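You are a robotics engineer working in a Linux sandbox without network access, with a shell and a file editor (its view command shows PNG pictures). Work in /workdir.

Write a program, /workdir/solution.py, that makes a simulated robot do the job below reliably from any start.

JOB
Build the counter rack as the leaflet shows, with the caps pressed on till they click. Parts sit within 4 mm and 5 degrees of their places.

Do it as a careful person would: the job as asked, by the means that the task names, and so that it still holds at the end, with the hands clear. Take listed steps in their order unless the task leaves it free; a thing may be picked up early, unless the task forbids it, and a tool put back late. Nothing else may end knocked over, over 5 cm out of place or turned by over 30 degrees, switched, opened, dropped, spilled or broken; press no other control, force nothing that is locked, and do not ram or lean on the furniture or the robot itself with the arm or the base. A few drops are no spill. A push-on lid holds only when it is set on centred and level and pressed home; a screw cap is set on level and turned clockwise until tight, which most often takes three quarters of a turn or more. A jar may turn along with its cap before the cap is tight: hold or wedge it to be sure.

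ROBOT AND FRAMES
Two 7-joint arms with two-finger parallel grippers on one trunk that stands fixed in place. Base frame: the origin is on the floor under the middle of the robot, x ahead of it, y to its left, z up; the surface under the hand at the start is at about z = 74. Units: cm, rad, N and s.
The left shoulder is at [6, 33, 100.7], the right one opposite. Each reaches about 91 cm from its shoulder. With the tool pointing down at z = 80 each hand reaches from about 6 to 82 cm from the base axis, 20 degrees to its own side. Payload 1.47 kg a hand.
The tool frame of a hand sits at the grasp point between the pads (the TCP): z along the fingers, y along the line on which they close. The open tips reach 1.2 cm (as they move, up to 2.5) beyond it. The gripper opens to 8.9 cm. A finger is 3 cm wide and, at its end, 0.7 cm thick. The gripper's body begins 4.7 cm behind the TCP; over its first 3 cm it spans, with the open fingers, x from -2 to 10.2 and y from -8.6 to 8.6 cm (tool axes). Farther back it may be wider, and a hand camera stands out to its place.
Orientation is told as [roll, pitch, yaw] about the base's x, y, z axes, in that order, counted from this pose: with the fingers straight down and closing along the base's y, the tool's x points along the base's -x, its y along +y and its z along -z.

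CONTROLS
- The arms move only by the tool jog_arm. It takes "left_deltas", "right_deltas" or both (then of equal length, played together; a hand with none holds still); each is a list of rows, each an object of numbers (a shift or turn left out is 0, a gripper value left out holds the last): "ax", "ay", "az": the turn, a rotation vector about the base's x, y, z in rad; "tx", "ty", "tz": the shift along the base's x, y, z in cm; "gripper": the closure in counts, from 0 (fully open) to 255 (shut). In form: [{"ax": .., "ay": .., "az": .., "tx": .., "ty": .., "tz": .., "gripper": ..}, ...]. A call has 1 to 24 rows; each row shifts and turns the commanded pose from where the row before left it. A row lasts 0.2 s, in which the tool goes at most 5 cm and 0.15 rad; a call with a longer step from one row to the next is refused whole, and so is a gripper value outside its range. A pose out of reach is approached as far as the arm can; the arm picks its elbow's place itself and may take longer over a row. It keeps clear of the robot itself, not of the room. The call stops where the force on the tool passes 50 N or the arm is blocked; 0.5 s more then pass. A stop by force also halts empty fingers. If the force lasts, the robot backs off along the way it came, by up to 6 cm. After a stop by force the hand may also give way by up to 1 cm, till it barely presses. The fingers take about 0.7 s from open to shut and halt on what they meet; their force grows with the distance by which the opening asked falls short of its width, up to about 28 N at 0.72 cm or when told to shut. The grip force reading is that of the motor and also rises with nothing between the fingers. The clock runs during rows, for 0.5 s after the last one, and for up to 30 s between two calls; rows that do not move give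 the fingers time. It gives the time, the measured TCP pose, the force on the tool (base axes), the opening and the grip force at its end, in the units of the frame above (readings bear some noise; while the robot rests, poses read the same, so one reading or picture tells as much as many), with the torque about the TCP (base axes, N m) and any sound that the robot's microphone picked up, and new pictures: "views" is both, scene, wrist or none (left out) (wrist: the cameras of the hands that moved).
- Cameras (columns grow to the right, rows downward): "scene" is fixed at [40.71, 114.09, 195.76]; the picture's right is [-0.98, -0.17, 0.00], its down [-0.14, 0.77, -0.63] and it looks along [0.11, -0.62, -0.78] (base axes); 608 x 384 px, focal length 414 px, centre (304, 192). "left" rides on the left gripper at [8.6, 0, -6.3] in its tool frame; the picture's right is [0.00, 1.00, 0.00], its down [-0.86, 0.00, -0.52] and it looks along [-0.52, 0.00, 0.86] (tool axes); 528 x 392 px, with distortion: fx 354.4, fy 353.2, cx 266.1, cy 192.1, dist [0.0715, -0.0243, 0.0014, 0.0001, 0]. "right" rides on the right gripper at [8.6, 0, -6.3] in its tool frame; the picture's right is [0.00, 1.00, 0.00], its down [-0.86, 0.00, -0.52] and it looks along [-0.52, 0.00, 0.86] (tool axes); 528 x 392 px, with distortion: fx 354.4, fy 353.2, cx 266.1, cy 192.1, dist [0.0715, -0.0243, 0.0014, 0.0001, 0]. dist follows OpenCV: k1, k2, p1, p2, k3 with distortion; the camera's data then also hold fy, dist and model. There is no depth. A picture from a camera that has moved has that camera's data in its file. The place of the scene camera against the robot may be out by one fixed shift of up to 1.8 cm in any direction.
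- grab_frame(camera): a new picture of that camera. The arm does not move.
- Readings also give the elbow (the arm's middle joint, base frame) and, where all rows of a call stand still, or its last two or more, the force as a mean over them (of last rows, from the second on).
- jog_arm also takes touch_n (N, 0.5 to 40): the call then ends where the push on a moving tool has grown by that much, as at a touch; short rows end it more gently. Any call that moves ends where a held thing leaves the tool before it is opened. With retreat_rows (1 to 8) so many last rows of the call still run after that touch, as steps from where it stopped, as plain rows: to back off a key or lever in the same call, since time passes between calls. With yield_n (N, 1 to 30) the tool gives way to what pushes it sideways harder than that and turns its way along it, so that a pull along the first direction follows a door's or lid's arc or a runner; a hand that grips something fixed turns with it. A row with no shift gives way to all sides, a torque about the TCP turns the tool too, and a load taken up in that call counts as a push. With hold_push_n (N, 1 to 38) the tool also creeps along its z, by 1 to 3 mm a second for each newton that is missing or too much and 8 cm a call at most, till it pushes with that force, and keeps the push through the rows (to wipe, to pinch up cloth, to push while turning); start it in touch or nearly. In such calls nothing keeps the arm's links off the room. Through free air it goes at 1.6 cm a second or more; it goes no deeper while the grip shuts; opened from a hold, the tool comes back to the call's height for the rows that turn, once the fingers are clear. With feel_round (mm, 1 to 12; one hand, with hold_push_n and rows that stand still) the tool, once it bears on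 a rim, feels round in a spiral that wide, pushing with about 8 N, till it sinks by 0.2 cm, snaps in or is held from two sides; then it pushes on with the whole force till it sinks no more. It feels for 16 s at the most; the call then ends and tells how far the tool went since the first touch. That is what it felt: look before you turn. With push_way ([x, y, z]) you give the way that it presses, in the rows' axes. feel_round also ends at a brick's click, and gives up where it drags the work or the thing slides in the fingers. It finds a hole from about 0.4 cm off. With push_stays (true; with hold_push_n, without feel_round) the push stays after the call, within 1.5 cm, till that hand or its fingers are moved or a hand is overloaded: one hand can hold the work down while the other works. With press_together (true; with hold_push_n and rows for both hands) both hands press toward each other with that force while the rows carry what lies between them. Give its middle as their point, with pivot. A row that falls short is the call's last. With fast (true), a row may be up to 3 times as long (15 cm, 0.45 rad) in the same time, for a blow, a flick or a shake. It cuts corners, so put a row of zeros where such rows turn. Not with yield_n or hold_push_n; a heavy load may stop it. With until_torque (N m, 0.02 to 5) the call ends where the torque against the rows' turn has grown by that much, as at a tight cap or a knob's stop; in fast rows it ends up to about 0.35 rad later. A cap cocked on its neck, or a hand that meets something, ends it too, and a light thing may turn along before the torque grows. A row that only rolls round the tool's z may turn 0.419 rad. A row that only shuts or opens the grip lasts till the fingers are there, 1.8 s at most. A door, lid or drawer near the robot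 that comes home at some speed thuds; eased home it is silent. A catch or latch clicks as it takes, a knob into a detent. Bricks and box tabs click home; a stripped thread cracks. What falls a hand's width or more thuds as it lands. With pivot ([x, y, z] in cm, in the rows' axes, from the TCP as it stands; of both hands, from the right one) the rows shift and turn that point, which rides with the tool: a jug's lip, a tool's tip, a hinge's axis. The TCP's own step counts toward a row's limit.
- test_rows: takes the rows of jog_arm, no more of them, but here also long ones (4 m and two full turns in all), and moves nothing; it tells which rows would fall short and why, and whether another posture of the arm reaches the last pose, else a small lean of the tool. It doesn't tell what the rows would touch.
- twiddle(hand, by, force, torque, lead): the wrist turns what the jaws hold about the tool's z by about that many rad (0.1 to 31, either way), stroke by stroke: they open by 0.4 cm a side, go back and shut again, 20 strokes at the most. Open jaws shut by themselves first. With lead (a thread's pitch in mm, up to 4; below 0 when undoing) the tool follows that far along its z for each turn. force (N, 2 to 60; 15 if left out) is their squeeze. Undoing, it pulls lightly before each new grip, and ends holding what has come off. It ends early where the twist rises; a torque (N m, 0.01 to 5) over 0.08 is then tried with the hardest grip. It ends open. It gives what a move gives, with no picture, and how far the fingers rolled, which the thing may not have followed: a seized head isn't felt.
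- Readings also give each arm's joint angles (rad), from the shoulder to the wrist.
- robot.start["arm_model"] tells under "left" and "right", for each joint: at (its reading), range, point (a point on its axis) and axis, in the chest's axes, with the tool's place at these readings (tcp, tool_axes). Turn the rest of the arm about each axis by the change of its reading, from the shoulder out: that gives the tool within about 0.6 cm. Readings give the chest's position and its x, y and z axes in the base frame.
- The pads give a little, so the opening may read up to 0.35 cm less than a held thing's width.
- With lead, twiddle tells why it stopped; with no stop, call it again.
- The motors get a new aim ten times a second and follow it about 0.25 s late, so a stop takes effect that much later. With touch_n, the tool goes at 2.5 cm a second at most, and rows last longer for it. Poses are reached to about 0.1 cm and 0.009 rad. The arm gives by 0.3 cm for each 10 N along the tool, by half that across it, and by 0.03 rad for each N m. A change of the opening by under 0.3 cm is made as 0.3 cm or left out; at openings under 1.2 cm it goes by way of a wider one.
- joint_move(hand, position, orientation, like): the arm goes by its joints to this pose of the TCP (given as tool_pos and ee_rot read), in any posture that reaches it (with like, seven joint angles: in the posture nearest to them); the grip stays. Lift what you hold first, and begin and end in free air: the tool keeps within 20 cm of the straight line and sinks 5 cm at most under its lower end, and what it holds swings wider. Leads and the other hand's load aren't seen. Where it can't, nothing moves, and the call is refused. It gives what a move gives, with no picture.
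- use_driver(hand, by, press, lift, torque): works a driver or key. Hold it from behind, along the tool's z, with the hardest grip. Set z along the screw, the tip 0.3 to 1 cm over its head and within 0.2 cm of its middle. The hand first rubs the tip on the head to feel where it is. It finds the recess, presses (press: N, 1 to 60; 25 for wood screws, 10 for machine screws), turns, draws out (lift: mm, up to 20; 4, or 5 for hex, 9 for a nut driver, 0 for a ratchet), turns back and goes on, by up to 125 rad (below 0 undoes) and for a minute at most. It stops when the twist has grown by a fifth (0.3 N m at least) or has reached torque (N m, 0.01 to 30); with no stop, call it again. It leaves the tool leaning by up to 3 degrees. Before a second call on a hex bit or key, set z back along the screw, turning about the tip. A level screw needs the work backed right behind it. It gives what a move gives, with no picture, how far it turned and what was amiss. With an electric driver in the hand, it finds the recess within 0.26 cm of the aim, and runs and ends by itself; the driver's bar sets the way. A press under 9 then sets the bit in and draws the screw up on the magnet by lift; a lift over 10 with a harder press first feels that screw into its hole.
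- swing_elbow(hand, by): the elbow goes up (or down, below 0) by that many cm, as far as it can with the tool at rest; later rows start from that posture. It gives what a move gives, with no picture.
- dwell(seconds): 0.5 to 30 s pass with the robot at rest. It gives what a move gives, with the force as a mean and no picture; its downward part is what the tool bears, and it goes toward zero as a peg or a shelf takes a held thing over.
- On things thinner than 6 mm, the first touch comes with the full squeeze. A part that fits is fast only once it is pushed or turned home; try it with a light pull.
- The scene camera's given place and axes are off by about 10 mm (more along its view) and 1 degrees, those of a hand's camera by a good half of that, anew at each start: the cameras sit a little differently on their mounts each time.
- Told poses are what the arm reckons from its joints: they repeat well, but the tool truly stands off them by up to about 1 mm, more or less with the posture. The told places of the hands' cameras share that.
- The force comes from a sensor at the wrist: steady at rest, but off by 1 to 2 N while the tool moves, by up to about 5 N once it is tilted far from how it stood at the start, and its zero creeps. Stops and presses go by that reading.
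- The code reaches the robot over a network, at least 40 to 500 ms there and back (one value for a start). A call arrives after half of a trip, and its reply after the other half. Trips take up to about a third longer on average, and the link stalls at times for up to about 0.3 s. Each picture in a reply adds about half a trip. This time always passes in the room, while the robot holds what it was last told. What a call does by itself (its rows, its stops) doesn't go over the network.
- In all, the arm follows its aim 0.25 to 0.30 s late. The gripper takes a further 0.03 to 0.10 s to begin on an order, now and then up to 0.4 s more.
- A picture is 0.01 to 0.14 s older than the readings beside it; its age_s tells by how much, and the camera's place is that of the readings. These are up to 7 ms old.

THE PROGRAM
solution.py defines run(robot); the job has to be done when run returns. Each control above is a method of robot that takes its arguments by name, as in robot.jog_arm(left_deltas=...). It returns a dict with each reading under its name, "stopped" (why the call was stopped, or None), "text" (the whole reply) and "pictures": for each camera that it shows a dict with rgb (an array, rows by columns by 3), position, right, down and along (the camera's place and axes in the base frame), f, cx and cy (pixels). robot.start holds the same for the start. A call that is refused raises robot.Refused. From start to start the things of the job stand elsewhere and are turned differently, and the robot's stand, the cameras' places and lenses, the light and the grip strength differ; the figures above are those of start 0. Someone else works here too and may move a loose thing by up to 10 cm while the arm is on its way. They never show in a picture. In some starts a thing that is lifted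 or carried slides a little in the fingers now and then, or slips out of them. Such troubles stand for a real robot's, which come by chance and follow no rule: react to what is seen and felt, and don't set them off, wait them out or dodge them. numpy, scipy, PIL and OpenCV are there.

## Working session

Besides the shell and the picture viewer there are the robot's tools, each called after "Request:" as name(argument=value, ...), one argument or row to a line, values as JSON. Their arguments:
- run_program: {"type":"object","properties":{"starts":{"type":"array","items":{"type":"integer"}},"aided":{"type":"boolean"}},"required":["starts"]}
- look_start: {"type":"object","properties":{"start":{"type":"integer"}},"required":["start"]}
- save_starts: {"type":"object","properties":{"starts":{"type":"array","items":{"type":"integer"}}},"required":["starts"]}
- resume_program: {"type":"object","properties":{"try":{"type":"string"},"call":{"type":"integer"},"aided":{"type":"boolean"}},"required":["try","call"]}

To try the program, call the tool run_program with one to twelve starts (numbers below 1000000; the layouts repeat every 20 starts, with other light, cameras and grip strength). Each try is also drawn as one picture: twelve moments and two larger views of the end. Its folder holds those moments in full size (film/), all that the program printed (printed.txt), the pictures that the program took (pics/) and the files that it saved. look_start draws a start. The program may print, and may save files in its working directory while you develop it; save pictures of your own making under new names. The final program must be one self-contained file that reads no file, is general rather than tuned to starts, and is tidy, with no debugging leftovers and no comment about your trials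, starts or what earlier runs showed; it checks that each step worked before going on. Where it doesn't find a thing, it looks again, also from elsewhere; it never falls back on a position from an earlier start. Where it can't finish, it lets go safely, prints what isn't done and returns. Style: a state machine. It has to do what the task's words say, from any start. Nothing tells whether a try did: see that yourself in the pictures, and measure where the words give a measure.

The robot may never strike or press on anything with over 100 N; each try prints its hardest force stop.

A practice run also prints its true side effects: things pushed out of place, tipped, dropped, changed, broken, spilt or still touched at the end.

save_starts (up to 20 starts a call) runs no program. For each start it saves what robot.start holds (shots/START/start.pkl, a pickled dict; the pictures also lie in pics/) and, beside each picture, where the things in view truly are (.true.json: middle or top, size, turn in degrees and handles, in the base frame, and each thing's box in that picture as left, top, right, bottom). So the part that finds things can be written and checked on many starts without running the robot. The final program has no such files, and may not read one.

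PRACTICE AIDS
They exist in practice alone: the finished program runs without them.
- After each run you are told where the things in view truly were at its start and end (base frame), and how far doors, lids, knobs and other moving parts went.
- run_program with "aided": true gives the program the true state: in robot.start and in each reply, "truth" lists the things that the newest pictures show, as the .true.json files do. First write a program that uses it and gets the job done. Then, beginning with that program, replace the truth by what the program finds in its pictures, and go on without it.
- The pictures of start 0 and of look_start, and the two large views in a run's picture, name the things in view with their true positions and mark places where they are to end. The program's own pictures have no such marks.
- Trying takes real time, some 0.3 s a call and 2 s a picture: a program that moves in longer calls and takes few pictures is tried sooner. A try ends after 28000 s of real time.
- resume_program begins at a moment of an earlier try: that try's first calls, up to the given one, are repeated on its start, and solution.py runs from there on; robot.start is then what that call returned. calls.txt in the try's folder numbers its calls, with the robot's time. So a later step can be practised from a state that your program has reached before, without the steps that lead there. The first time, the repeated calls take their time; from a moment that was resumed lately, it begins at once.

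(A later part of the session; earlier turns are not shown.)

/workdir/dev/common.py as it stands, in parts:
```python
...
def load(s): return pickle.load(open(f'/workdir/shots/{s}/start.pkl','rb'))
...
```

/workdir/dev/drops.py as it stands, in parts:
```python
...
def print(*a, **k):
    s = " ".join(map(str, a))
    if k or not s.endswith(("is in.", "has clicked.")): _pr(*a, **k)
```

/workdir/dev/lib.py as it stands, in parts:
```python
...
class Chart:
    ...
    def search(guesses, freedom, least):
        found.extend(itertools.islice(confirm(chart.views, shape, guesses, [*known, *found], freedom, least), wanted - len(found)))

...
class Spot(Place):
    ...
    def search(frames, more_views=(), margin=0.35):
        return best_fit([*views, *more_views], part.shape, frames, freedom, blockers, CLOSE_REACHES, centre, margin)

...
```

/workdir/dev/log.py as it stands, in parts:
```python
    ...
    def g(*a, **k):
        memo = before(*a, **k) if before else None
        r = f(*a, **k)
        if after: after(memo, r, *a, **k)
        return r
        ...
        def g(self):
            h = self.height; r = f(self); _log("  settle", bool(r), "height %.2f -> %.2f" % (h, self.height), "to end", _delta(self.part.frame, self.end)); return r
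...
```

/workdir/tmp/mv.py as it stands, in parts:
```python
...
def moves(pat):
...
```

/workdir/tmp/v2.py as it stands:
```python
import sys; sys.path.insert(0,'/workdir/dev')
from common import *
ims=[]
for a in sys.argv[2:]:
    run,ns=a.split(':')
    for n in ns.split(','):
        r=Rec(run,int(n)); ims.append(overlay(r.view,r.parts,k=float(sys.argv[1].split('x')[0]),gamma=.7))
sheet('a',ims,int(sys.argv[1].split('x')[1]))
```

```bash
cd /workdir && export OMP_NUM_THREADS=1 OPENBLAS_NUM_THREADS=1; cat dev/common.py; python3 tmp/v2.py 0.8x3 028_start123:597,623,626,627,634,649
```

```text
import pickle, json, numpy as np, cv2
def load(s): return pickle.load(open(f'/workdir/shots/{s}/start.pkl','rb'))
def truth(s):
    out=[]
    for c in ['scene','left','right']:
        for t in json.load(open(f'/workdir/shots/{s}/pics/000_{c}.true.json'))['things']:
            if not any(o['name']==t['name'] and o['centre']==t['centre'] for o in out): out.append(t)
    return sorted(out,key=lambda t:t['name'])
def save(name,rgb): cv2.imwrite(f'/workdir/tmp/{name}.png',np.ascontiguousarray(rgb[...,::-1]))
def recs(n):
    import glob
    return pickle.load(open(glob.glob(f'/workdir/runs/{n:03d}_*/rec.pkl')[0],'rb'))
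def sheet(name,ims,cols=3,k=1.0):
    h=max(i.shape[0] for i in ims); w=max(i.shape[1] for i in ims)
    L=[np.pad(i,((0,h-i.shape[0]),(0,w-i.shape[1]),(0,0))) for i in ims]
    while len(L)%cols: L.append(L[0]*0)
    a=np.vstack([np.hstack(L[i:i+cols]) for i in range(0,len(L),cols)])
    if k!=1: a=cv2.resize(a,None,fx=k,fy=k,interpolation=cv2.INTER_CUBIC if k>1 else cv2.INTER_AREA)
    save(name,a)
def true_parts(T):
    """(shape, frame) from truth list; lying uprights are skipped"""
    import lib as L
    out=[]
    for t in T:
        sh={'rack upright':L.UPRIGHT,'rack beam':L.BEAM,'rack deck':L.DECK,'upright cap':L.CAP,'rack plinth':L.PLINTH,'upright holder':L.HOLDER}.get(t['name'])
        if sh is None or t['tilt']>3: continue
        R=L.turn(L.Z*(t['yaw']+90*(sh is L.HOLDER))*L.DEG)
        out.append((sh,L.pose(np.array(t['centre'])-R@sh.bounds.mean(1),R)))
    return out
def tool_of(state,h):
    import lib as L
    return L.pose(state[h+'_tool_pos'],L.Rotation.from_euler('xyz',state[h+'_ee_rot']).as_matrix()@L.TOOL_DOWN)
def view_of(r,cams):
    import lib as L
    h=r['h']; fb=L.finger_boxes(r['state'][h+'_opening'])[:8].copy(); fb[...,0]-=.1; fb[...,1]+=.1
    return L.View(r['pic'],cams[h],[(tool_of(r['state'],h),fb)])
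def overlay(view,parts,k=2,gamma=0.7,crop=None):
    import lib as L
    im=cv2.resize((255*(view.rgb/255)**gamma).astype(np.uint8),None,fx=k,fy=k,interpolation=cv2.INTER_CUBIC)
    for p in parts:
        i,P,o,ol=L.visible_edges(view,p.shape,p.frame,[q.blocker for q in parts if q is not p])
        for (u,v),a in zip((view.project(P)+.5)*k-.5,ol):
            cv2.circle(im,(int(u*16),int(v*16)),16,(255,0,0) if a else (255,255,0),-1,cv2.LINE_AA,4)
    if crop is not None:
        x0,y0,x1,y1=crop; im=im[int(y0*k):int(y1*k),int(x0*k):int(x1*k)]
    return im
def measure_faces(views,parts,shape,reach=3,blur=0.8):
    """offsets of each box face from the edge residuals"""
    import lib as L
    n=len(shape.boxes)*6; A=np.eye(n)*1e-2; b=np.zeros(n); D=[]
    for p in parts:
        if p.shape is not shape: continue
        for v in views:
            t=L.trace(v,shape,p.frame,[q.blocker for q in parts if q is not p],reach)
            if not t: continue
            t=L.Trace(*[x[~shape.printed[t.index]] for x in t]); J=np.zeros((len(t.index),n)); g=t.slopes@p.frame[:3,:3]
            for k in range(2):
                N=shape.normals[t.index,k]; ax=np.abs(N).argmax(1); side=(N.sum(1)>0).astype(int)
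                J[np.arange(len(ax)),shape.owner[t.index]*6+ax*2+side]=g[np.arange(len(ax)),ax]
            D.append((J,t.offsets,t.weights))
    J,O,W=[np.vstack(x) for x in zip(*D)]; x=np.zeros(n)
    for bl in np.geomspace(reach/2,blur,10):
        s,a,_=L.associate(O,W,J@x,bl); H=(J.T*s)@J+np.eye(n)*10; x=np.linalg.solve(H,(J.T*s)@a)
    return shape.boxes+x.reshape(-1,3,2),np.sqrt(np.diag(np.linalg.inv(H))).reshape(-1,3,2)
def survey(s):
    import glob
    return pickle.load(open(sorted(glob.glob(f'/workdir/runs/00[678]_start{s}/rec.pkl'))[-1],'rb'))
def survey_views(s):
    import lib as L
    cams={'left':L.Camera(),'right':L.Camera()}
    return [L.View(r['pic'],cams[r['h']],r['blockers']) for r in survey(s)]
def found_parts(s):
    """parts as detected in the recorded survey, or from the truth where there is none"""
    import lib as L, os
    SH={x.name:x for x in (L.PLINTH,L.UPRIGHT,L.BEAM,L.DECK,L.CAP,L.HOLDER,L.LEAFLET)}
    if os.path.exists(f'/workdir/tmp/found{s}.pkl'): return [L.Part(SH[n],f) for n,f in pickle.load(open(f'/workdir/tmp/found{s}.pkl','rb'))]
    P=[L.Part(*p) for p in true_parts(truth(s))]
    if not any(p.shape is L.PLINTH for p in P): P.append(L.Part(L.PLINTH,L.pose((71,10,74),L.turn(-L.Z*np.pi/2))))
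    P=[L.Part(p.shape,p.shape.resting(p.frame,74.)) for p in P]
    ref=found_parts(14); d=[p for p in P if p.shape is L.PLINTH][0].centre-ref[0].centre
    return P+[L.Part(p.shape,L.shifted(p.frame,d*(1,1,0))) for p in ref if p.shape in (L.LEAFLET,L.HOLDER) and not any(q.shape is p.shape for q in P)]
class Rec:
    """a recorded look: .view, .parts, .arms, .truth"""
    def __init__(s,run,n,cams=None):
        import lib as L, glob
        d=pickle.load(open(glob.glob(f'/workdir/runs/{run}/rec/{n}.pkl')[0],'rb')); s.d=d; s.h=d['h']
        SH={x.name:x for x in (L.PLINTH,L.UPRIGHT,L.BEAM,L.DECK,L.CAP,L.HOLDER,L.LEAFLET)}
        cam=(cams or {}).get(s.h) or L.Camera()
        if not cams or s.h not in cams: cam.error=d['error']; cam.table_tone=d['tone']
        if cams is not None: cams[s.h]=cam
        s.view=L.View(d['pic'],cam,d['blockers']); s.truth=d['truth']; s.arms=d['arms']; s.parts=[]
        for nm,f,done in d['parts']:
            s.parts.append(L.Part(SH[nm],f)); s.parts[-1].done=done
def show(run,ns,k=1.5,cols=2,name='a',gamma=.7):
    sheet(name,[overlay(r.view,r.parts,k=k,gamma=gamma) for r in (Rec(run,n) for n in ns)],cols)
def job_at(run,n,robot=None):
    """a Job with the beliefs of a recorded look"""
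    import lib as L
    r=Rec(run,n)
    class R: start=load(int(run.split('start')[1])%20); Refused=Exception
    j=L.Job(robot or R()); c=j.cell; c.unseen=[]; c.parts=r.parts
    for a in c.arms:
        d=r.arms[a.name]; a.tool,a.opening,a.joints,a.grip=d['tool'],d['opening'],d['joints'],d['grip']; a.pinch=a.opening
        a.load=None if d['load'] is None else c.parts[d['load']]
    j.places=L.rack_places([p for p in c.parts if p.shape is L.PLINTH][0])
    for pl in j.places:
        pl.part=next((p for p in c.parts if p.done and p.shape is pl.shape and L.norm(p.centre-L.apply(pl.goal(),p.shape.middle))<1.2),None)
    return j
def job_snap(run,n):
    """a Job with the beliefs of a state snapshot"""
    import lib as L
    d=pickle.load(open(f'/workdir/runs/{run}/snap/{n}.pkl','rb'))
    class R: start=load(int(run.split('start')[1])%20); Refused=Exception
    job=L.Job(R()); cell=job.cell; cell.unseen=[]
    SH={x.name:x for x in (L.PLINTH,L.UPRIGHT,L.BEAM,L.DECK,L.CAP,L.HOLDER,L.LEAFLET)}
    cell.parts=[L.Part(SH[nm],f,dn) for nm,f,dn in d['parts']]; job.places=L.rack_places(cell.parts[0])
    for pl,k in zip(job.places,d['places']): pl.part=None if k is None else cell.parts[k]
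    for pl in job.places[-4:]: pl.clicked=bool(pl.part)
    for a in cell.arms:
        e=d['arms'][a.name]; a.tool,a.opening,a.joints,a.grip,a.pinch=e['tool'],e['opening'],e['joints'],e['grip'],e['pinch']; a.aim=a.tool
        a.load=None if e['load'] is None else cell.parts[e['load']]
    return job
```

View /workdir/tmp/a.png

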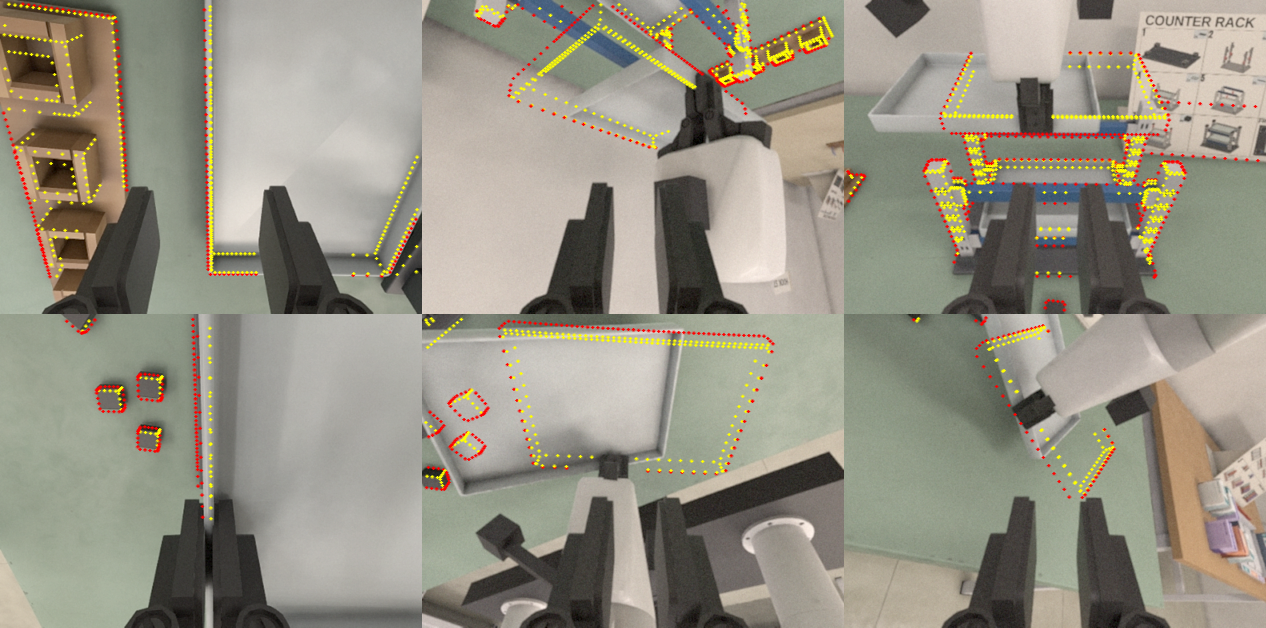

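```bash
cd /workdir && export OMP_NUM_THREADS=1 OPENBLAS_NUM_THREADS=1; dev/sl 028_start114 439 545 200 "move R" | head -80; ls runs/028_start114/rec | sort -n | awk -F. '$1>440 && $1<670' | tr '\n' ' '
```

```text
439 jog R [0 0 4.16] -> [59.44 -6.1 101.71] F [.2 -.8 -.1] op 2.45 
439 pick left deck [62.66 28.02 75.4] cost 5.1 at [0 7.05 4.35] z [0 0 -1.] y [0 1. 0] .3
440 move L -> [54.21 18.02 103.14] F [0 -.1 -.4] op 1.53 
441 move L -> [62.85 35.09 86.28] F [.5 .2 -.7] op 1.53 
442 jog L G143 -> [62.8 35.02 86.41] F [.4 .2 -.6] op 3.91 
443 loose deck [-.08 -.06 0] [0 0 -.1] sup .79 n 91 
444 jog L [-.07 -.06 -3.2] -> [62.76 34.98 83.09] F [.4 .1 -.6] op 3.91 
445 jog L [0 0 -4.8] -> [62.74 35.03 78.4] F [.2 .2 -.7] op 3.91 
446 jog L G255 -> [62.69 34.96 78.34] F [.2 .4 -.6] op .27 
447 jog L [0 0 4.5] -> [62.68 34.99 82.89] F [.2 .6 -2.4] op .31 
447 put left upper deck [65.86 .14 92.15] cost 1.6 drop .0 z [0 0 -1.]
449 move L -> [64.03 31.92 104.99] F [.9 .1 -3.1] op .31 
450 move L -> [63.76 15.76 105.46] F [.7 -.2 -2.9] op .31 
451 move L -> [58.85 .13 105.53] F [.6 .9 -3.] op .31 
454 jog R G212 -> [39.51 1.82 113.18] F [.3 -.5 0] op 1.53 
465 load [455, 464] 465 [-.02 -2.48 1.29] [-62.6 3.1 4.2] sup .36 n 193
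465 work [0 -2.43 1.27] [-62.1 3.4 4.5] 
465 !! INSERT the deck has slid in the fingers sup .36 n 193
465 put left table [56.91 -29.25 76.16] cost 1.9 drop .0 z [.89 -.01 -.45]
466 move L -> [51.48 -.03 111.04] F [.6 .3 -2.8] op .31 
467 move L -> [43.56 .7 115.38] F [.3 .4 -2.8] op .31 
468 move L -> [46.77 -.59 113.11] F [.1 -.2 -2.9] op .31 
469 move L -> [49.73 -2.08 111.19] F [-.4 -.4 -3.] op .31 
470 move L -> [52.39 -3.75 109.52] F [-.4 0 -2.5] op .31 
471 move L -> [54.58 -5.94 108.25] F [-.6 -.3 -2.6] op .31 
472 move L -> [56.84 -19.05 104.7] F [-1.1 -.4 -2.9] op .31 
473 move L -> [56.49 -23.92 87.95] F [-1. -.8 -2.4] op .31 
478 load [475, 477] 478 [2.05 -.72 .82] [-6.5 -40.5 -21.2] sup .35 n 227
478 work [2.14 -.83 .99] [-7.3 -39.8 -21.1] 
478 !! SET_DOWN the deck has slid in the fingers sup .35 n 227
478 put left table [48.89 -31.62 74.] cost 1.2 drop .0 z [.3 -.03 -.95]
480 move L -> [45.72 -26.48 86.3] F [.6 -.1 -2.8] op .31 
481 move L -> [48.54 -24.55 84.46] F [-.1 -.6 -2.5] op .31 
490 REFUSED joint_move it found no way there; nothing moved
490 REFUSED joint_move it found no way there; nothing moved
490 REFUSED joint_move it found no way there; nothing moved
490 REFUSED joint_move it found no way there; nothing moved
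490 REFUSED joint_move it found no way there; nothing moved
490 REFUSED joint_move it found no way there; nothing moved
500 !! SET_DOWN the deck is not to be seen in the fingers sup .32 n 130
500 SURVEY cpu 139
501 move L -> [41.57 -17.82 96.13] F [.1 -.4 -3.2] op .31 
502 move L -> [38.12 -15.54 107.86] F [.4 -.2 -2.8] op .31 
503 move L -> [55.4 14.89 112.57] F [-.5 -.6 -2.3] op .31 
504 move L -> [46.6 51.07 122.44] F [-.2 -.2 -2.7] op .31 
520 stock [509, 520]
520 put left table [46.68 -31.11 74.] cost 1.6 drop .0 z [.29 -.08 -.95]
521 move L -> [59.76 16.4 115.75] F [-.1 -.4 -3.] op .31 
522 move L -> [46.69 -19.69 101.37] F [0 .1 -3.3] op .31 
523 move L -> [47.51 -24. 84.49] F [-.2 .1 -3.4] op .31 
536 !! SET_DOWN the deck is not to be seen in the fingers sup .19 n 151
536 put left table [47.13 -28.74 74.] cost .7 drop .0 z [.29 -.07 -.95]
536 REFUSED joint_move it found no way there; nothing moved
536 REFUSED joint_move it found no way there; nothing moved
536 REFUSED joint_move it found no way there; nothing moved
536 REFUSED joint_move it found no way there; nothing moved
536 REFUSED joint_move it found no way there; nothing moved
536 REFUSED joint_move it found no way there; nothing moved
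536 REFUSED joint_move it found no way there; nothing moved
536 REFUSED joint_move it found no way there; nothing moved
536 REFUSED joint_move it found no way there; nothing moved
536 REFUSED joint_move it found no way there; nothing moved
536 !! SET_DOWN joint_move was refused: it found no way there; nothing moved sup .19 n 151
536 put left table [48.75 -32.97 74.] cost .9 drop .0 z [.29 -.08 -.95]
537 move L -> [49.65 -25.94 84.45] F [.3 0 -2.6] op .31 
538 REFUSED joint_move it found no way there; nothing moved
538 REFUSED joint_move it found no way there; nothing moved
538 REFUSED joint_move it found no way there; nothing moved
538 REFUSED joint_move it found no way there; nothing moved
538 REFUSED joint_move it found no way there; nothing moved
538 REFUSED joint_move it found no way there; nothing moved
538 REFUSED joint_move it found no way there; nothing moved
538 REFUSED joint_move it found no way there; nothing moved
538 REFUSED joint_move it found no way there; nothing moved
538 REFUSED joint_move it found no way there; nothing moved
538 REFUSED joint_move it found no way there; nothing moved
538 REFUSED joint_move it found no way there; nothing moved
538 REFUSED joint_move it found no way there; nothing moved
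538 REFUSED joint_move it found no way there; nothing moved
541 !! SET_DOWN the deck is not to be seen in the fingers sup .13 n 145
443.pkl 455.pkl 464.pkl 465.pkl 475.pkl 477.pkl 478.pkl 483.pkl 499.pkl 500.pkl 509.pkl 512.pkl 514.pkl 516.pkl 518.pkl 520.pkl 525.pkl 535.pkl 536.pkl 538.pkl 540.pkl 541.pkl 551.pkl 554.pkl 556.pkl 558.pkl 560.pkl 563.pkl 566.pkl 575.pkl 576.pkl 578.pkl 585.pkl 586.pkl 590.pkl 600.pkl 601.pkl 614.pkl 617.pkl 622.pkl 627.pkl 629.pkl 631.pkl 635.pkl 645.pkl 646.pkl 651.pkl 659.pkl 660.pkl 662.pkl 665.pkl 666.pkl 
```

```bash
cd /workdir && export OMP_NUM_THREADS=1 OPENBLAS_NUM_THREADS=1; python3 tmp/v2.py 0.8x3 028_start114:455,464,465,475,477,666; dev/sl 028_start114 655 800 220 "move |REFUSED" | head -50
```

```text
660 !! SET_DOWN the deck is not to be seen in the fingers sup .21 n 167
660 put left table [47.19 -28.57 74.] cost .7 drop .0 z [.3 -.03 -.95]
666 !! SET_DOWN the deck is not to be seen in the fingers sup .25 n 164
666 SURVEY cpu 214
668 !! SURVEY the deck slipped out of the fingers sup .25 n 164
668 SURVEY cpu 215
680 jog L G212 -> [40.43 53.05 120.81] F [.1 .4 -.8] op 1.5 
683 OTHER POSTURE [1.17 -.07 -.47 1.52 -.21 1.49 -.26] [1.24 -.06 -.68 1.65 -.35 1.17 1.69] [.98 -.05 -.43 1.66 -.33 1.16 1.67]
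713 faint cap [49.83 .29 74.9] [682, 685, 687, 689, 692, 695, 697, 699, 701, 703, 705, 707, 709, 711, 713] sup .00 n 209 GONE
713 faint cap [42.53 7.71 74.9] [682, 685, 687, 689, 692, 695, 697, 699, 701, 703, 705, 707, 709, 711, 713] sup .02 n 148 GONE
713 faint cap [42.31 -5.78 74.9] [682, 685, 687, 689, 692, 695, 697, 699, 701, 703, 705, 707, 709, 711, 713] sup .05 n 198 GONE
713 stock [682, 713] d[46.5 -.9 75.4] c[38.3 -9.8 74.9]
713 !! SURVEY not yet found: cap sup .38 n 100
713 SURVEY cpu 235
742 stock [718, 742] c[90.4 -9.2 98.3]
742 !! SURVEY not yet found: cap sup .22 n 103
742 SURVEY cpu 248
778 faint cap [90.42 -9.16 98.31] [748, 751, 753, 755, 757, 759, 761, 764, 769, 773, 775, 778] sup .00 n 28 GONE
778 stock [748, 778]
778 pick left deck [46.37 -.8 75.4] cost 4.6 at [2. 7.05 4.] z [0 0 -1.] y [0 -1. 0] .3
781 jog L G143 -> [39.19 .79 85.98] F [.3 .6 -.6] op 3.88 
782 loose deck [.18 .05 0] [0 0 -.8] sup .39 n 62 
783 jog L [.21 .15 -3.2 0 0 -.01] -> [39.4 .93 82.83] F [.5 .7 -.8] op 3.88 
784 jog L [0 0 -4.8] -> [39.43 .85 78.85] F [-.4 .6 1.6] op 3.88 STOP stopped in row 5 (left hand) 
784 !! PICK the left hand touched something on its way to the deck sup .39 n 62
785 jog L [-.01 .06 3.95] -> [39.38 .99 82.75] F [.2 .6 -.5] op 3.88 
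786 jog L [-.21 -.15 3.2 0 0 .01] -> [39.19 .84 85.96] F [.1 .6 -.2] op 3.88 
786 pick left deck [46.56 -.75 75.4] cost 4.0 at [.31 7.05 3.97] z [-.17 0 -.98] y [0 1. 0] .3
789 jog L G143 -> [39.43 .63 85.84] F [.3 .8 -.6] op 3.88 
790 loose deck [-.06 .03 0] [0 0 1.] sup .37 n 88 
791 jog L [-.05 -.65 -3.15 0 0 .02] -> [39.32 .02 82.62] F [.6 .9 -.6] op 3.88 
792 jog L [.05 -.83 -4.73] -> [39.36 -.68 78.98] F [0 .7 .7] op 3.88 STOP stopped in row 5 (left hand) 
792 !! PICK the left hand touched something on its way to the deck sup .37 n 88
793 jog L [.02 .64 3.72] -> [39.41 -.09 82.6] F [.3 .9 -.6] op 3.88 
794 jog L [.05 .65 3.15 0 0 -.02] -> [39.54 .58 85.78] F [.5 .4 -.5] op 3.88 
794 pick left deck [46.49 -.72 75.4] cost 3.1 at [0 7.05 4.] z [0 0 -1.] y [0 1. 0] .3
796 jog L G143 -> [39.46 -1.18 86.] F [.2 .5 -.7] op 3.88 
797 loose deck [-.06 -.5 0] [0 0 -.4] sup .45 n 91 
798 jog L [-.06 -.45 -3.2 0 0 -.01] -> [39.36 -1.58 82.77] F [.1 .4 -.7] op 3.88 
799 jog L [0 0 -4.8] -> [39.38 -1.6 79.32] F [0 .4 .8] op 3.88 STOP stopped in row 5 (left hand) 
799 !! PICK the left hand touched something on its way to the deck sup .45 n 91
800 jog L [.01 -.03 3.48] -> [39.39 -1.72 82.76] F [.2 .5 -.6] op 3.88 
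```

View /workdir/tmp/a.png

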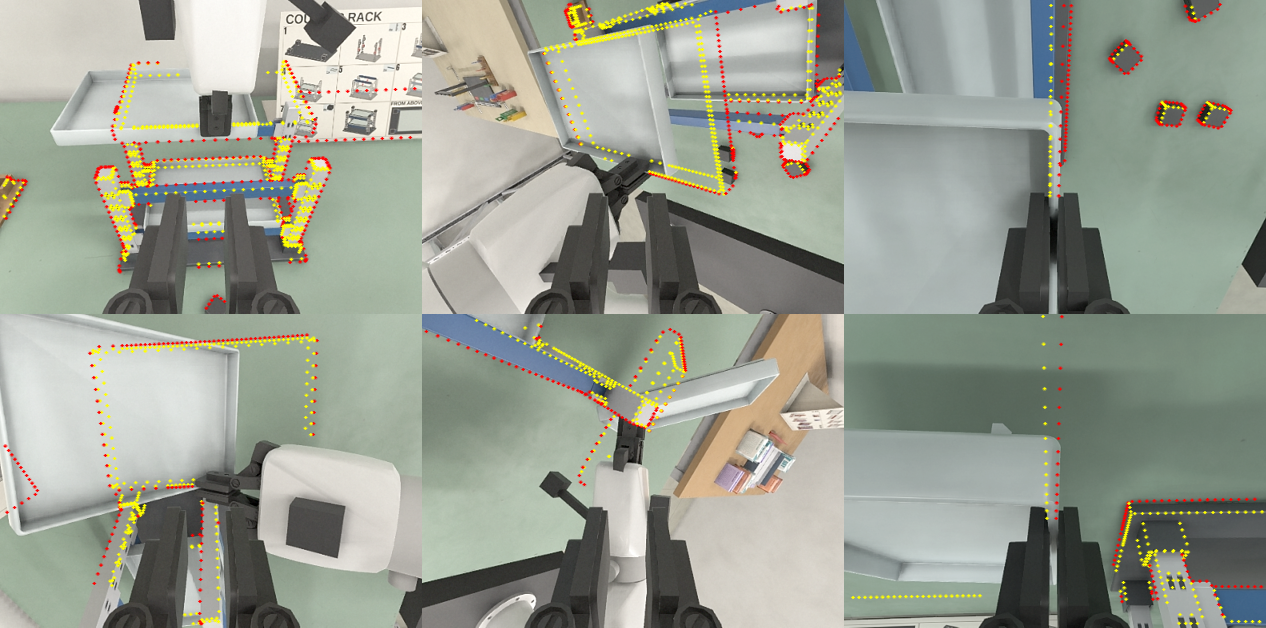

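```bash
cd /workdir && cat > tmp/tq.py <<'E'
import pickle,sys,re
run,a,b=sys.argv[1],int(sys.argv[2]),int(sys.argv[3])
f=open(f'runs/{run}/moves.pkl','rb')
while True:
    try: m=pickle.load(f)
    except EOFError: break
    if a<=m['n']<=b and m['q1'] is not None and m['load']:
        h=m['h']; g=lambda k: re.search(h+'_'+k+r': (.*)',m['text']).group(1)
        print(m['n'],'%.1f'%(m['t1']-m['t0']),g('tool_pos'),g('ee_rot'),'F',g('contact_force'),'T',g('torque'),g('opening'),g('finger_force'))
E
python3 tmp/tq.py 028_start114 447 474; python3 tmp/tq.py 028_start123 600 633; python3 tmp/tq.py 028_start114 296 325
```

```text
449 1.6 [64.03, 31.92, 104.99] [0.012, 0.07, 0.056] F [0.9, 0.1, -3.1] T [0.13, 0.28, 0.0] 0.31 24.4
450 2.0 [63.76, 15.76, 105.46] [0.028, 0.014, 0.806] F [0.7, -0.2, -2.9] T [0.04, 0.32, 0.0] 0.31 25.0
451 2.0 [58.85, 0.13, 105.53] [-0.001, 0.005, 1.566] F [0.6, 0.9, -3.0] T [-0.25, 0.27, 0.02] 0.31 24.4
466 6.6 [51.48, -0.03, 111.04] [0.043, -0.042, 1.56] F [0.6, 0.3, -2.8] T [-0.16, 0.23, 0.01] 0.31 25.2
467 1.0 [43.56, 0.7, 115.38] [0.068, -0.138, 1.541] F [0.3, 0.4, -2.8] T [-0.18, 0.21, 0.01] 0.31 24.5
468 1.1 [46.77, -0.59, 113.11] [-0.023, -0.199, 1.387] F [0.1, -0.2, -2.9] T [-0.09, 0.21, 0.01] 0.31 24.2
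469 1.0 [49.73, -2.08, 111.19] [-0.101, -0.292, 1.229] F [-0.4, -0.4, -3.0] T [-0.03, 0.15, 0.0] 0.31 24.0
470 1.0 [52.39, -3.75, 109.52] [-0.145, -0.412, 1.042] F [-0.4, 0.0, -2.5] T [-0.03, 0.18, -0.01] 0.31 24.6
471 1.0 [54.58, -5.94, 108.25] [-0.154, -0.55, 0.838] F [-0.6, -0.3, -2.6] T [0.05, 0.16, 0.01] 0.31 24.5
472 1.7 [56.84, -19.05, 104.7] [0.695, -0.935, -0.694] F [-1.1, -0.4, -2.9] T [0.23, 0.05, 0.06] 0.31 24.4
473 1.2 [56.49, -23.92, 87.95] [0.698, -0.942, -0.81] F [-1.0, -0.8, -2.4] T [0.25, 0.07, 0.1] 0.31 25.1
607 1.4 [77.07, 39.23, 96.27] [-0.071, 0.117, -2.9] F [0.1, -0.7, -1.4] T [0.22, 0.14, 0.02] 0.32 25.3
608 1.2 [74.26, 35.07, 103.61] [-0.037, 0.107, -2.75] F [0.0, -0.7, -2.4] T [0.23, 0.14, 0.03] 0.32 25.6
609 1.7 [70.42, 31.52, 110.11] [-0.005, 0.079, -2.606] F [-0.1, -0.6, -3.1] T [0.19, 0.15, 0.03] 0.32 25.1
610 1.2 [65.33, 28.34, 116.59] [0.011, 0.049, -2.464] F [0.0, -0.2, -2.4] T [0.12, 0.16, 0.03] 0.32 25.5
611 1.2 [59.3, 25.84, 122.3] [0.014, 0.025, -2.328] F [0.1, -0.7, -2.0] T [0.13, 0.18, 0.02] 0.32 25.2
612 0.9 [60.77, 23.13, 120.36] [0.021, 0.023, -2.236] F [0.1, -0.3, -2.0] T [0.08, 0.19, 0.02] 0.32 25.5
613 1.1 [61.98, 20.37, 118.22] [0.019, 0.016, -2.14] F [-0.2, -0.7, -2.9] T [0.11, 0.14, 0.02] 0.32 25.1
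614 1.1 [62.86, 17.44, 116.12] [0.012, 0.009, -2.049] F [-0.2, -0.5, -2.8] T [0.07, 0.14, 0.02] 0.32 25.3
615 1.1 [63.62, 14.44, 114.05] [0.016, 0.005, -1.95] F [-0.5, -1.0, -2.1] T [0.12, 0.08, 0.02] 0.32 24.9
616 1.1 [64.06, 11.37, 111.62] [0.005, 0.005, -1.856] F [0.0, -1.0, -3.1] T [0.11, 0.17, 0.03] 0.32 25.4
617 0.9 [64.29, 8.23, 109.55] [0.009, 0.005, -1.763] F [-0.3, -0.9, -2.7] T [0.06, 0.11, 0.02] 0.32 25.6
618 1.8 [64.15, 5.05, 107.36] [0.003, 0.0, -1.668] F [-0.1, -0.9, -3.0] T [0.06, 0.14, 0.02] 0.32 25.0
619 0.9 [63.91, 1.97, 105.0] [0.002, -0.004, -1.565] F [-0.7, 0.0, -1.7] T [-0.1, 0.06, 0.03] 0.32 24.9
630 1.1 [55.67, -7.18, 106.79] [-0.012, -0.016, -1.866] F [-0.4, -1.1, -3.3] T [0.1, 0.11, 0.01] 0.32 25.3
631 0.9 [45.7, -14.25, 108.22] [-0.011, -0.009, -2.166] F [-0.2, 0.0, -2.8] T [0.02, 0.17, 0.01] 0.32 25.3
632 1.5 [43.13, -20.97, 83.79] [0.0, 0.0, -2.169] F [0.3, -0.5, -2.6] T [0.11, 0.2, 0.01] 0.32 25.3
304 1.9 [66.4, -29.04, 111.67] [-0.01, 0.108, 2.201] F [0.1, -0.7, -2.9] T [0.0, 0.17, 0.0] 0.31 24.4
305 1.6 [64.89, -13.95, 108.74] [0.016, 0.11, 1.893] F [0.4, -0.5, -2.4] T [0.01, 0.21, 0.01] 0.31 24.8
306 1.0 [63.78, -10.26, 107.92] [0.016, 0.124, 1.815] F [0.2, -0.1, -3.1] T [-0.01, 0.2, 0.0] 0.31 25.3
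307 1.1 [62.48, -6.68, 107.14] [0.012, 0.138, 1.733] F [0.0, -0.5, -2.8] T [0.04, 0.17, -0.01] 0.31 24.2
308 1.0 [60.82, -3.09, 106.23] [0.014, 0.157, 1.653] F [0.1, -0.3, -3.1] T [0.04, 0.18, 0.0] 0.31 24.5
309 1.2 [58.88, 0.32, 105.48] [-0.002, 0.174, 1.572] F [-0.2, -0.2, -2.5] T [0.05, 0.15, 0.0] 0.31 24.8
```

```bash
cd /workdir && cat dev/src/55_motion.py dev/src/60_robot.py
```

```text
# --------------------------------------------------------------------------------------
# Postures and paths
# --------------------------------------------------------------------------------------

LEVERS = np.array([70.0, 70.0, 50.0, 50.0, 32.0, 32.0, 14.0])
JOINT_COSTS = np.array([0.35, 0.35, 0.3, 0.2, 0.25, 0.2, 0.12])
EASY_LOW, EASY_HIGH = np.array([(-2.85, -1.8, -2.85, 0.7, -2.85, -0.8, -2.85), (2.85, 1.85, 2.85, 2.7, 2.85, 1.9, 2.85)])
CREEP = 0.25
Reach = namedtuple("Reach", "costs joints")


def discomfort(kinematics, joints):
    """Cost of a posture: a low elbow, a stretched arm or a joint near its limit."""
    points = kinematics.frames(joints)[0]
    stretch = norm(points[:, 4] - points[:, 0]) - kinematics.upper - kinematics.fore
    return (0.04 * (kinematics.upper + points[:, 0, 2] - points[:, 3, 2]) + 1.2 * ramp(stretch, -3.0, 0.0)
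            + 1.5 * (1 - ramp(kinematics.slack(joints), 0.1, 0.5)) + 0.3 * ramp(np.abs(joints[:, [0, 2]]), 1.5, 3.0).sum(1))


def best_of_each(index, costs, count):
    """Positions of the cheapest few entries for each value of the index."""
    order = np.lexsort((costs, index))
    order = order[np.isfinite(costs[order])]
    rank = np.arange(len(order)) - np.searchsorted(index[order], index[order])
    return order[rank < count]


def follow_paths(space, paths, anchor, body, joints):
    """From the postures at the anchors of the paths: the least gap on the way, and the first posture."""
    kinematics, gaps = space.kinematics, np.full(len(joints), FAR)
    for steps in (range(anchor + 1, paths.shape[1]), range(anchor - 1, -1, -1)):
        now = joints
        for step in steps:
            before, (now, short) = now, kinematics.follow(now, paths[:, step], 4)
            failed = (short > 0.05) | (kinematics.slack(now) < 0.1) | (np.abs(now - before).max(1) > 0.9)
            gaps = np.where(failed, -FAR, np.minimum(gaps, space.arm_gaps(now, body)))
    return gaps, now


def reach_along(space, paths, body, present, wanted=None, anchor=-1):
    """For each path of tool poses, its cost and the posture to begin it in.

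    The postures are sought at one pose of the path, the anchor, and followed to both of its ends.
    The cheapest are tried first and, where none of them will do, some of all the others.
    """
    kinematics, anchor = space.kinematics, anchor % paths.shape[1]
    wanted = np.arange(len(paths)) if wanted is None else np.nonzero(wanted)[0]
    result = Reach(np.full(len(paths), np.inf), np.zeros((len(paths), 7)))
    index, joints = kinematics.solve(paths[wanted, anchor], 48)
    index, costs = wanted[index], discomfort(kinematics, joints) + np.abs(joints - present) @ JOINT_COSTS
    untried = np.ones(len(index), bool)
    for spread in (1.5, 30.0):
        untried &= np.isinf(result.costs[index])
        keep = best_of_each(index, np.where(untried, costs + spread * np.random.default_rng(0).random(len(costs)), np.inf), 10)
        untried[keep] = False
        gaps = space.arm_gaps(joints[keep], body)
        roomy = best_of_each(index[keep], np.where(gaps > 0.3, costs[keep] - 0.3 * gaps, np.inf), 3)
        keep, gaps = keep[roomy], gaps[roomy]
        if len(keep):
            on_the_way, first = follow_paths(space, paths[index[keep]], anchor, body, joints[keep])
            gaps = np.minimum(gaps, on_the_way)
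            totals = np.where(gaps > 0.3, costs[keep] + 0.3 * (FAR - gaps), np.inf)
            best = best_of_each(index[keep], totals, 1)
            result.costs[index[keep[best]]], result.joints[index[keep[best]]] = totals[best], first[best]
    return result


def postures_between(a, b, spacing=2.5):
    return np.linspace(a, b, int(norm((b - a) * LEVERS) / spacing) + 2)


def find_path(space, body, start, goal, clearance, limits):
    """Postures that lead from start to goal by straight moves of the joints, or None.

    The path keeps its clearance, except near an end that has less. The limits are the least x and
    the greatest distance to either side that the hand may have.
    """
    kinematics, ends, random = space.kinematics, np.array([start, goal]), np.random.default_rng(1)

    def room(joints):
        x, y = kinematics.frames(joints)[2][:, :2, 3].T
        return np.min([space.gaps(joints, body), x - limits[0], limits[1] - np.abs(y)], 0)

    at_ends = room(ends)

    def clear(joints):
        allowed = at_ends - 0.3 + 0.08 * cdist(joints * LEVERS, ends * LEVERS)
        return room(joints) >= np.minimum(clearance, allowed.min(1))

    def edge_clear(a, b):
        joints = postures_between(a, b)
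        return clear(joints[::5]).all() and clear(joints).all()

    if edge_clear(start, goal):
        return [goal]
    nodes, known = ends, {(0, 1): False}
    for spread, stray in ((0.05, 0.0), (0.25, 0.0), (0.1, 8.0), (0.5, 4.0), (0.9, 0.0)):
        line = start + np.clip(random.uniform(-0.3, 1.3, (60, 1)), 0, 1) * (goal - start)
        lifts = random.uniform((-16, -10, 0), (4, 10, 34), (60, 3)) + random.normal(0, stray, (60, 3))
        fresh = kinematics.follow(line, shifted(kinematics.frames(line)[2], lifts), 4)[0] + random.normal(0, spread, (60, 7))
        fresh = np.clip(fresh, kinematics.low + 0.15, kinematics.high - 0.15)
        nodes = np.vstack([nodes, fresh[clear(fresh)]])
        weights = cdist(nodes * LEVERS, nodes * LEVERS) + 25.0
        for (a, b), free in known.items():
            weights[a, b] = weights[b, a] = weights[a, b] if free else np.inf
        for _ in range(250):
            lengths, previous = dijkstra(weights, indices=1, return_predecessors=True)
            if not np.isfinite(lengths[0]):
                break
            route = [0]
            while route[-1] != 1:
                route.append(previous[route[-1]])
            for a, b in itertools.pairwise(route):
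                edge = (min(a, b), max(a, b))
                if edge not in known:
                    known[edge] = edge_clear(nodes[a], nodes[b])
                if not known[edge]:
                    weights[a, b] = weights[b, a] = np.inf
                    break
            else:
                return list(nodes[route[1:]])
    return None


def is_easy(space, body, postures):
    """Whether the postures are well within the arm's ranges and well clear of what is in the space."""
    tools = space.kinematics.frames(postures)[2]
    return (((postures > EASY_LOW) & (postures < EASY_HIGH)).all() and space.gaps(postures, body).min() > 2.5
            and tools[:, 0, 3].max() < 80 and tools[:, 2, 3].max() < 135 and tools[:, 2, 2].max() < 0.3)


def short_moves(space, body, start, goal, longest):
    """The straight move of the joints, cut into pieces that each keep the tool near its own line.

    Where the going is not easy, the arm might take a way of its own over a long piece, so it creeps.
    """
    postures, length = np.linspace(start, goal, 15), np.abs(goal - start).max()
    places = space.kinematics.frames(postures)[2][:, :3, 3]
    astray = norm(places - np.linspace(places[0], places[-1], 15)).max()
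    sink = min(places[0, 2], places[-1, 2]) - places[:, 2].min()
    if length < CREEP or length < longest and astray < 12 and sink < 3 and is_easy(space, body, postures):
        return [goal]
    middle = (start + goal) / 2
    return short_moves(space, body, start, middle, longest) + short_moves(space, body, middle, goal, longest)
# --------------------------------------------------------------------------------------
# The robot and what it believes about the room
# --------------------------------------------------------------------------------------

ROW_KEYS = ("tx", "ty", "tz", "ax", "ay", "az")
IN_FRONT, OVER_TABLE = (18.0, 120.0), (33.0, 64.0)
BEHIND = np.array([span((-40, -9), 24, (60, 220)), span((-60, -24), 200, (60, 220))])
UNSEEN = np.array([span((24, 110), 220, (TABLE, 97.0)), span((82, 110), 220, (TABLE, 102.0))])


class Setback(Exception):
    """A step did not work; the state machine decides what to try next."""


class Refusal(Setback):
    """The robot would not carry out a call."""


class Lost(Exception):
    """A part is not where it was believed to be."""

    def __init__(self, part, why):
        super().__init__(f"the {part.shape.name} {why}")
        self.part = part


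class Arm:
    """One arm: its readings, its load and the calls that move it."""

    def __init__(self, cell, name, kinematics):
        self.cell, self.name, self.kinematics = cell, name, kinematics
        self.side = np.sign(kinematics.shoulder[1])
        self.camera = Camera()
        self.aim = pose()
        self.load = self.grip = self.pinch = None
        self.way_back = []

    def read(self, reply):
        rotation = Rotation.from_euler("xyz", reply[f"{self.name}_ee_rot"]).as_matrix() @ TOOL_DOWN
        self.tool = pose(reply[f"{self.name}_tool_pos"], rotation)
        self.joints = np.array(reply[f"{self.name}_joint angles"])
        self.force = np.array(reply[f"{self.name}_contact_force"])
        self.opening = float(np.clip(reply[f"{self.name}_opening"], 0, FULL_OPENING))
        shift, spin = difference(self.aim, self.tool)
        if norm(shift) > 0.4 or norm(spin) > 0.03:
            self.aim = self.tool
        if self.load:
            self.load.frame = self.tool @ self.grip

    def hold(self, part, frame):
        """Notes that the part is in the fingers, at this frame."""
        if self.load is not part:
            self.load, self.pinch = part, self.opening
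        self.grip, part.frame = inverse(self.tool) @ frame, frame

    @property
    def other(self):
        return next(arm for arm in self.cell.arms if arm is not self)

    @property
    def body(self):
        """The hand with its load, in the tool frame."""
        return merged([hand_solid(self.opening)] + ([solid(self.grip, self.load.shape.hull)] if self.load else []))

    @property
    def balls(self):
        return link_balls(*self.kinematics.frames(self.joints))[0]

    def play_rows(self, rows, **options):
        return self.cell.call("jog_arm", **{f"{self.name}_deltas": rows}, **options)

    def jog(self, target, touch=5.0, step=1.0):
        """Feels its way along a straight line; tells whether it got to the end without a touch."""
        start = self.aim
        shift, spin = difference(start, target)
        count = math.ceil(max(norm(shift) / step, norm(spin) / (0.04 * step)) - 0.01)
        for first in range(0, count, 24):
            rows = [dict(zip(ROW_KEYS, map(float, np.r_[shift, spin] / count)))] * min(24, count - first)
            self.aim = between(start, target, (first + len(rows)) / count)
            if self.play_rows(rows, touch_n=touch)["stopped"]:
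                self.aim = self.tool
                return False
        return True

    def press_down(self, force, shift=0 * X, **options):
        """Bears down with the force, and goes on doing so through a level shift."""
        count = min(math.ceil(2 * norm(shift)), 16)
        rows = [{}] * 8 + [dict(zip(ROW_KEYS, map(float, shift / count))) for _ in range(count)]
        self.play_rows(rows, hold_push_n=force, push_way=[0.0, 0.0, -1.0], **options)
        self.aim = self.tool

    def advance(self, target):
        """Jogs one step further into a tight place, and notes the way back."""
        self.way_back.append(self.aim)
        return self.jog(target)

    def withdraw(self):
        """Goes back to free air by the way that has been noted."""
        while self.way_back:
            self.jog(self.way_back.pop(), touch=15.0, step=2.0)

    def set_opening(self, opening):
        self.play_rows([{"gripper": int(np.clip(round(255 * (1 - opening / FULL_OPENING)), 0, 255))}])

    def let_go(self, room):
        self.load = None
        self.set_opening(self.opening + room)

    def travel(self, goal):
        """Goes to a posture through free air."""
        if np.abs(goal - self.joints).max() < 0.02:
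            return
        space, body = self.cell.space(self), self.body
        for clearance in (2.8, 1.2):
            path = find_path(space, body, self.joints, goal, clearance, OVER_TABLE if self.load else IN_FRONT)
            if path:
                break
        else:
            raise Setback(f"there is no free path for the {self.name} arm")
        for posture in path:
            try:
                self.move_straight(posture, 1.5 if self.load else 2.6)
            except Refusal:
                self.move_straight(posture, CREEP)

    def move_straight(self, goal, longest):
        """A straight move of the joints, in pieces no longer than given."""
        robot_alone = self.cell.space(self, without=self.cell.parts)
        for posture in short_moves(robot_alone, hand_solid(self.opening), self.joints, goal, longest):
            tool = self.kinematics.forward(posture)
            angles = Rotation.from_matrix(tool[:3, :3] @ TOOL_DOWN).as_euler("xyz")
            reply = self.cell.call("joint_move", hand=self.name, position=tool[:3, 3].tolist(),
                                   orientation=angles.tolist(), like=posture.tolist())
            if reply["stopped"] or norm(self.balls - link_balls(*self.kinematics.frames(posture))[0]).max() > 6.0:
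                raise Setback(f"the {self.name} arm did not get to its posture")
            self.aim = tool

    def look(self):
        picture = self.cell.call("grab_frame", camera=self.name)["pictures"][self.name]
        return View(picture, self.camera, self.cell.robot_blockers(self))


class Cell:
    """The two arms and the things that they know of."""

    def __init__(self, robot):
        self.robot = robot
        chest = pose(robot.start["chest position"], np.array(robot.start["chest axes"]).T)
        self.arms = [Arm(self, name, Kinematics(robot.start["arm_model"][name], chest)) for name in ("left", "right")]
        self.columns = np.array([arm.kinematics.shoulder - k * 6 * Z for arm in self.arms for k in range(2, 5)])
        self.parts = []
        self.unseen = [UNSEEN]
        self.click_heard = False
        self.random = np.random.default_rng(0)
        for arm in self.arms:
            arm.read(robot.start)

    def call(self, control, **arguments):
        try:
            reply = getattr(self.robot, control)(**arguments)
        except self.robot.Refused as refusal:
            raise Refusal(f"{control} was refused: {refusal}") from None
        for arm in self.arms:
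            if f"{arm.name}_tool_pos" in reply:
                arm.read(reply)
        self.click_heard |= any(sound in reply["text"] for sound in ("snap", "click"))
        for arm in self.arms:
            if arm.load and (arm.opening < 0.5 * arm.pinch or f"({arm.name} hand): the held thing left" in reply["text"]):
                raise Lost(arm.load, "slipped out of the fingers")
        return reply

    @property
    def rack(self):
        """The parts that are in their places, beginning with the plinth."""
        return [part for part in self.parts if part.done]

    @property
    def free_arms(self):
        return [arm for arm in self.arms if not arm.load]

    def blockers(self, but=None):
        return [part.blocker for part in self.parts if part is not but]

    def space(self, arm, without=(), extra=(), postures=None):
        """What the arm has to keep clear of, with the other arm in the given postures or as it stands."""
        other = arm.other
        parts = [part for part in [*self.parts, *extra] if part is not arm.load and part not in without]
        solids = [solid(*part.blocker) for part in parts] + [solid(pose(), boxes) for boxes in (BEHIND, *self.unseen)]
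        balls, radii = [self.columns, other.kinematics.shoulder], [np.full(len(self.columns), 6.5), LINK_RADII[:1]]
        for posture in [other.joints] if postures is None else postures:
            frames = other.kinematics.frames(posture)
            solids.append(solid(frames[2][0], hand_boxes(other.opening)))
            if other.load and other.load not in without:
                solids.append(solid(frames[2][0] @ other.grip, other.load.shape.hull))
            balls.append(link_balls(*frames)[0])
            radii.append(LINK_RADII)
        return Space(arm.kinematics, merged(solids), np.vstack(balls), np.concatenate(radii))

    def robot_blockers(self, arm):
        """The parts of the robot that may hide something from the arm's camera."""
        return [(arm.tool, grown(finger_boxes(arm.opening)[:8], 0.1)),
                (arm.other.tool, hand_boxes(arm.other.opening)), (pose(), link_cubes(arm.other.balls, 0.85))]


def viewing_tools(eyes, targets, rolls, dip=0.0):
    """Tool poses that put the camera at each eye, looking at its target, for several rolls.

    With a dip, the target shows so far above the picture's middle, away from the fingers.
    """
    along = unit(np.atleast_2d(targets - eyes))[:, None]
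    level = unit(cross(along, unit(Z + 0.01 * X)))
    angles = 2 * math.pi * np.arange(rolls)[:, None] / rolls
    right = np.cos(angles) * level + np.sin(angles) * cross(along, level)
    axes = np.stack([right, cross(along, right), np.broadcast_to(along, right.shape)], -1)
    return (pose(np.atleast_2d(eyes)[:, None], axes @ turn(-dip * X)) @ inverse(CAMERA)).reshape(-1, 4, 4)


def go_to_best(arm, tools, costs=0.0, coming=()):
    """Takes the arm to the cheapest of the tool poses that it can get to; tells whether it did.

    It stays out of the postures that the other arm is coming to.
    """
    space, body = arm.cell.space(arm, postures=[arm.other.joints, *coming]), arm.body
    reach = reach_along(space, tools[:, None], body, arm.joints, space.hand_gaps(tools, body) > 2.5)
    total = reach.costs + costs
    for best in np.argsort(total)[:3]:
        if np.isfinite(total[best]):
            try:
                arm.travel(reach.joints[best])
                return True
            except Setback:
                continue
    return False


def park(arm, coming=()):
    """Takes the arm out of the other one's way."""
    random = arm.cell.random
    spots = random.uniform((34, 38, 108), (50, 58, 124), (24, 3)) * (1, arm.side, 1)
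    rotations = turn(np.outer(random.uniform(-math.pi, math.pi, len(spots)), Z)) @ (arm.tool[:3, :3] if arm.load else TOOL_DOWN)
    go_to_best(arm, pose(spots, rotations), coming=coming)


def postures_along(arm, first, tools):
    postures = [first]
    for tool in tools:
        postures.append(arm.kinematics.follow(postures[-1], tool[None], 6)[0][0])
    return postures


def go_to_start(arm, postures):
    """Takes the arm to the first of the postures, once the other arm has made room for all of them."""
    other = arm.other
    crossed = other.tool[1, 3] * other.side < -5.0
    if crossed or arm.cell.space(other, postures=postures).gaps(other.joints[None], other.body)[0] < 1.0:
        park(other, postures)
    try:
        arm.travel(postures[0])
    except Setback:
        park(other, postures)
        arm.travel(postures[0])
```

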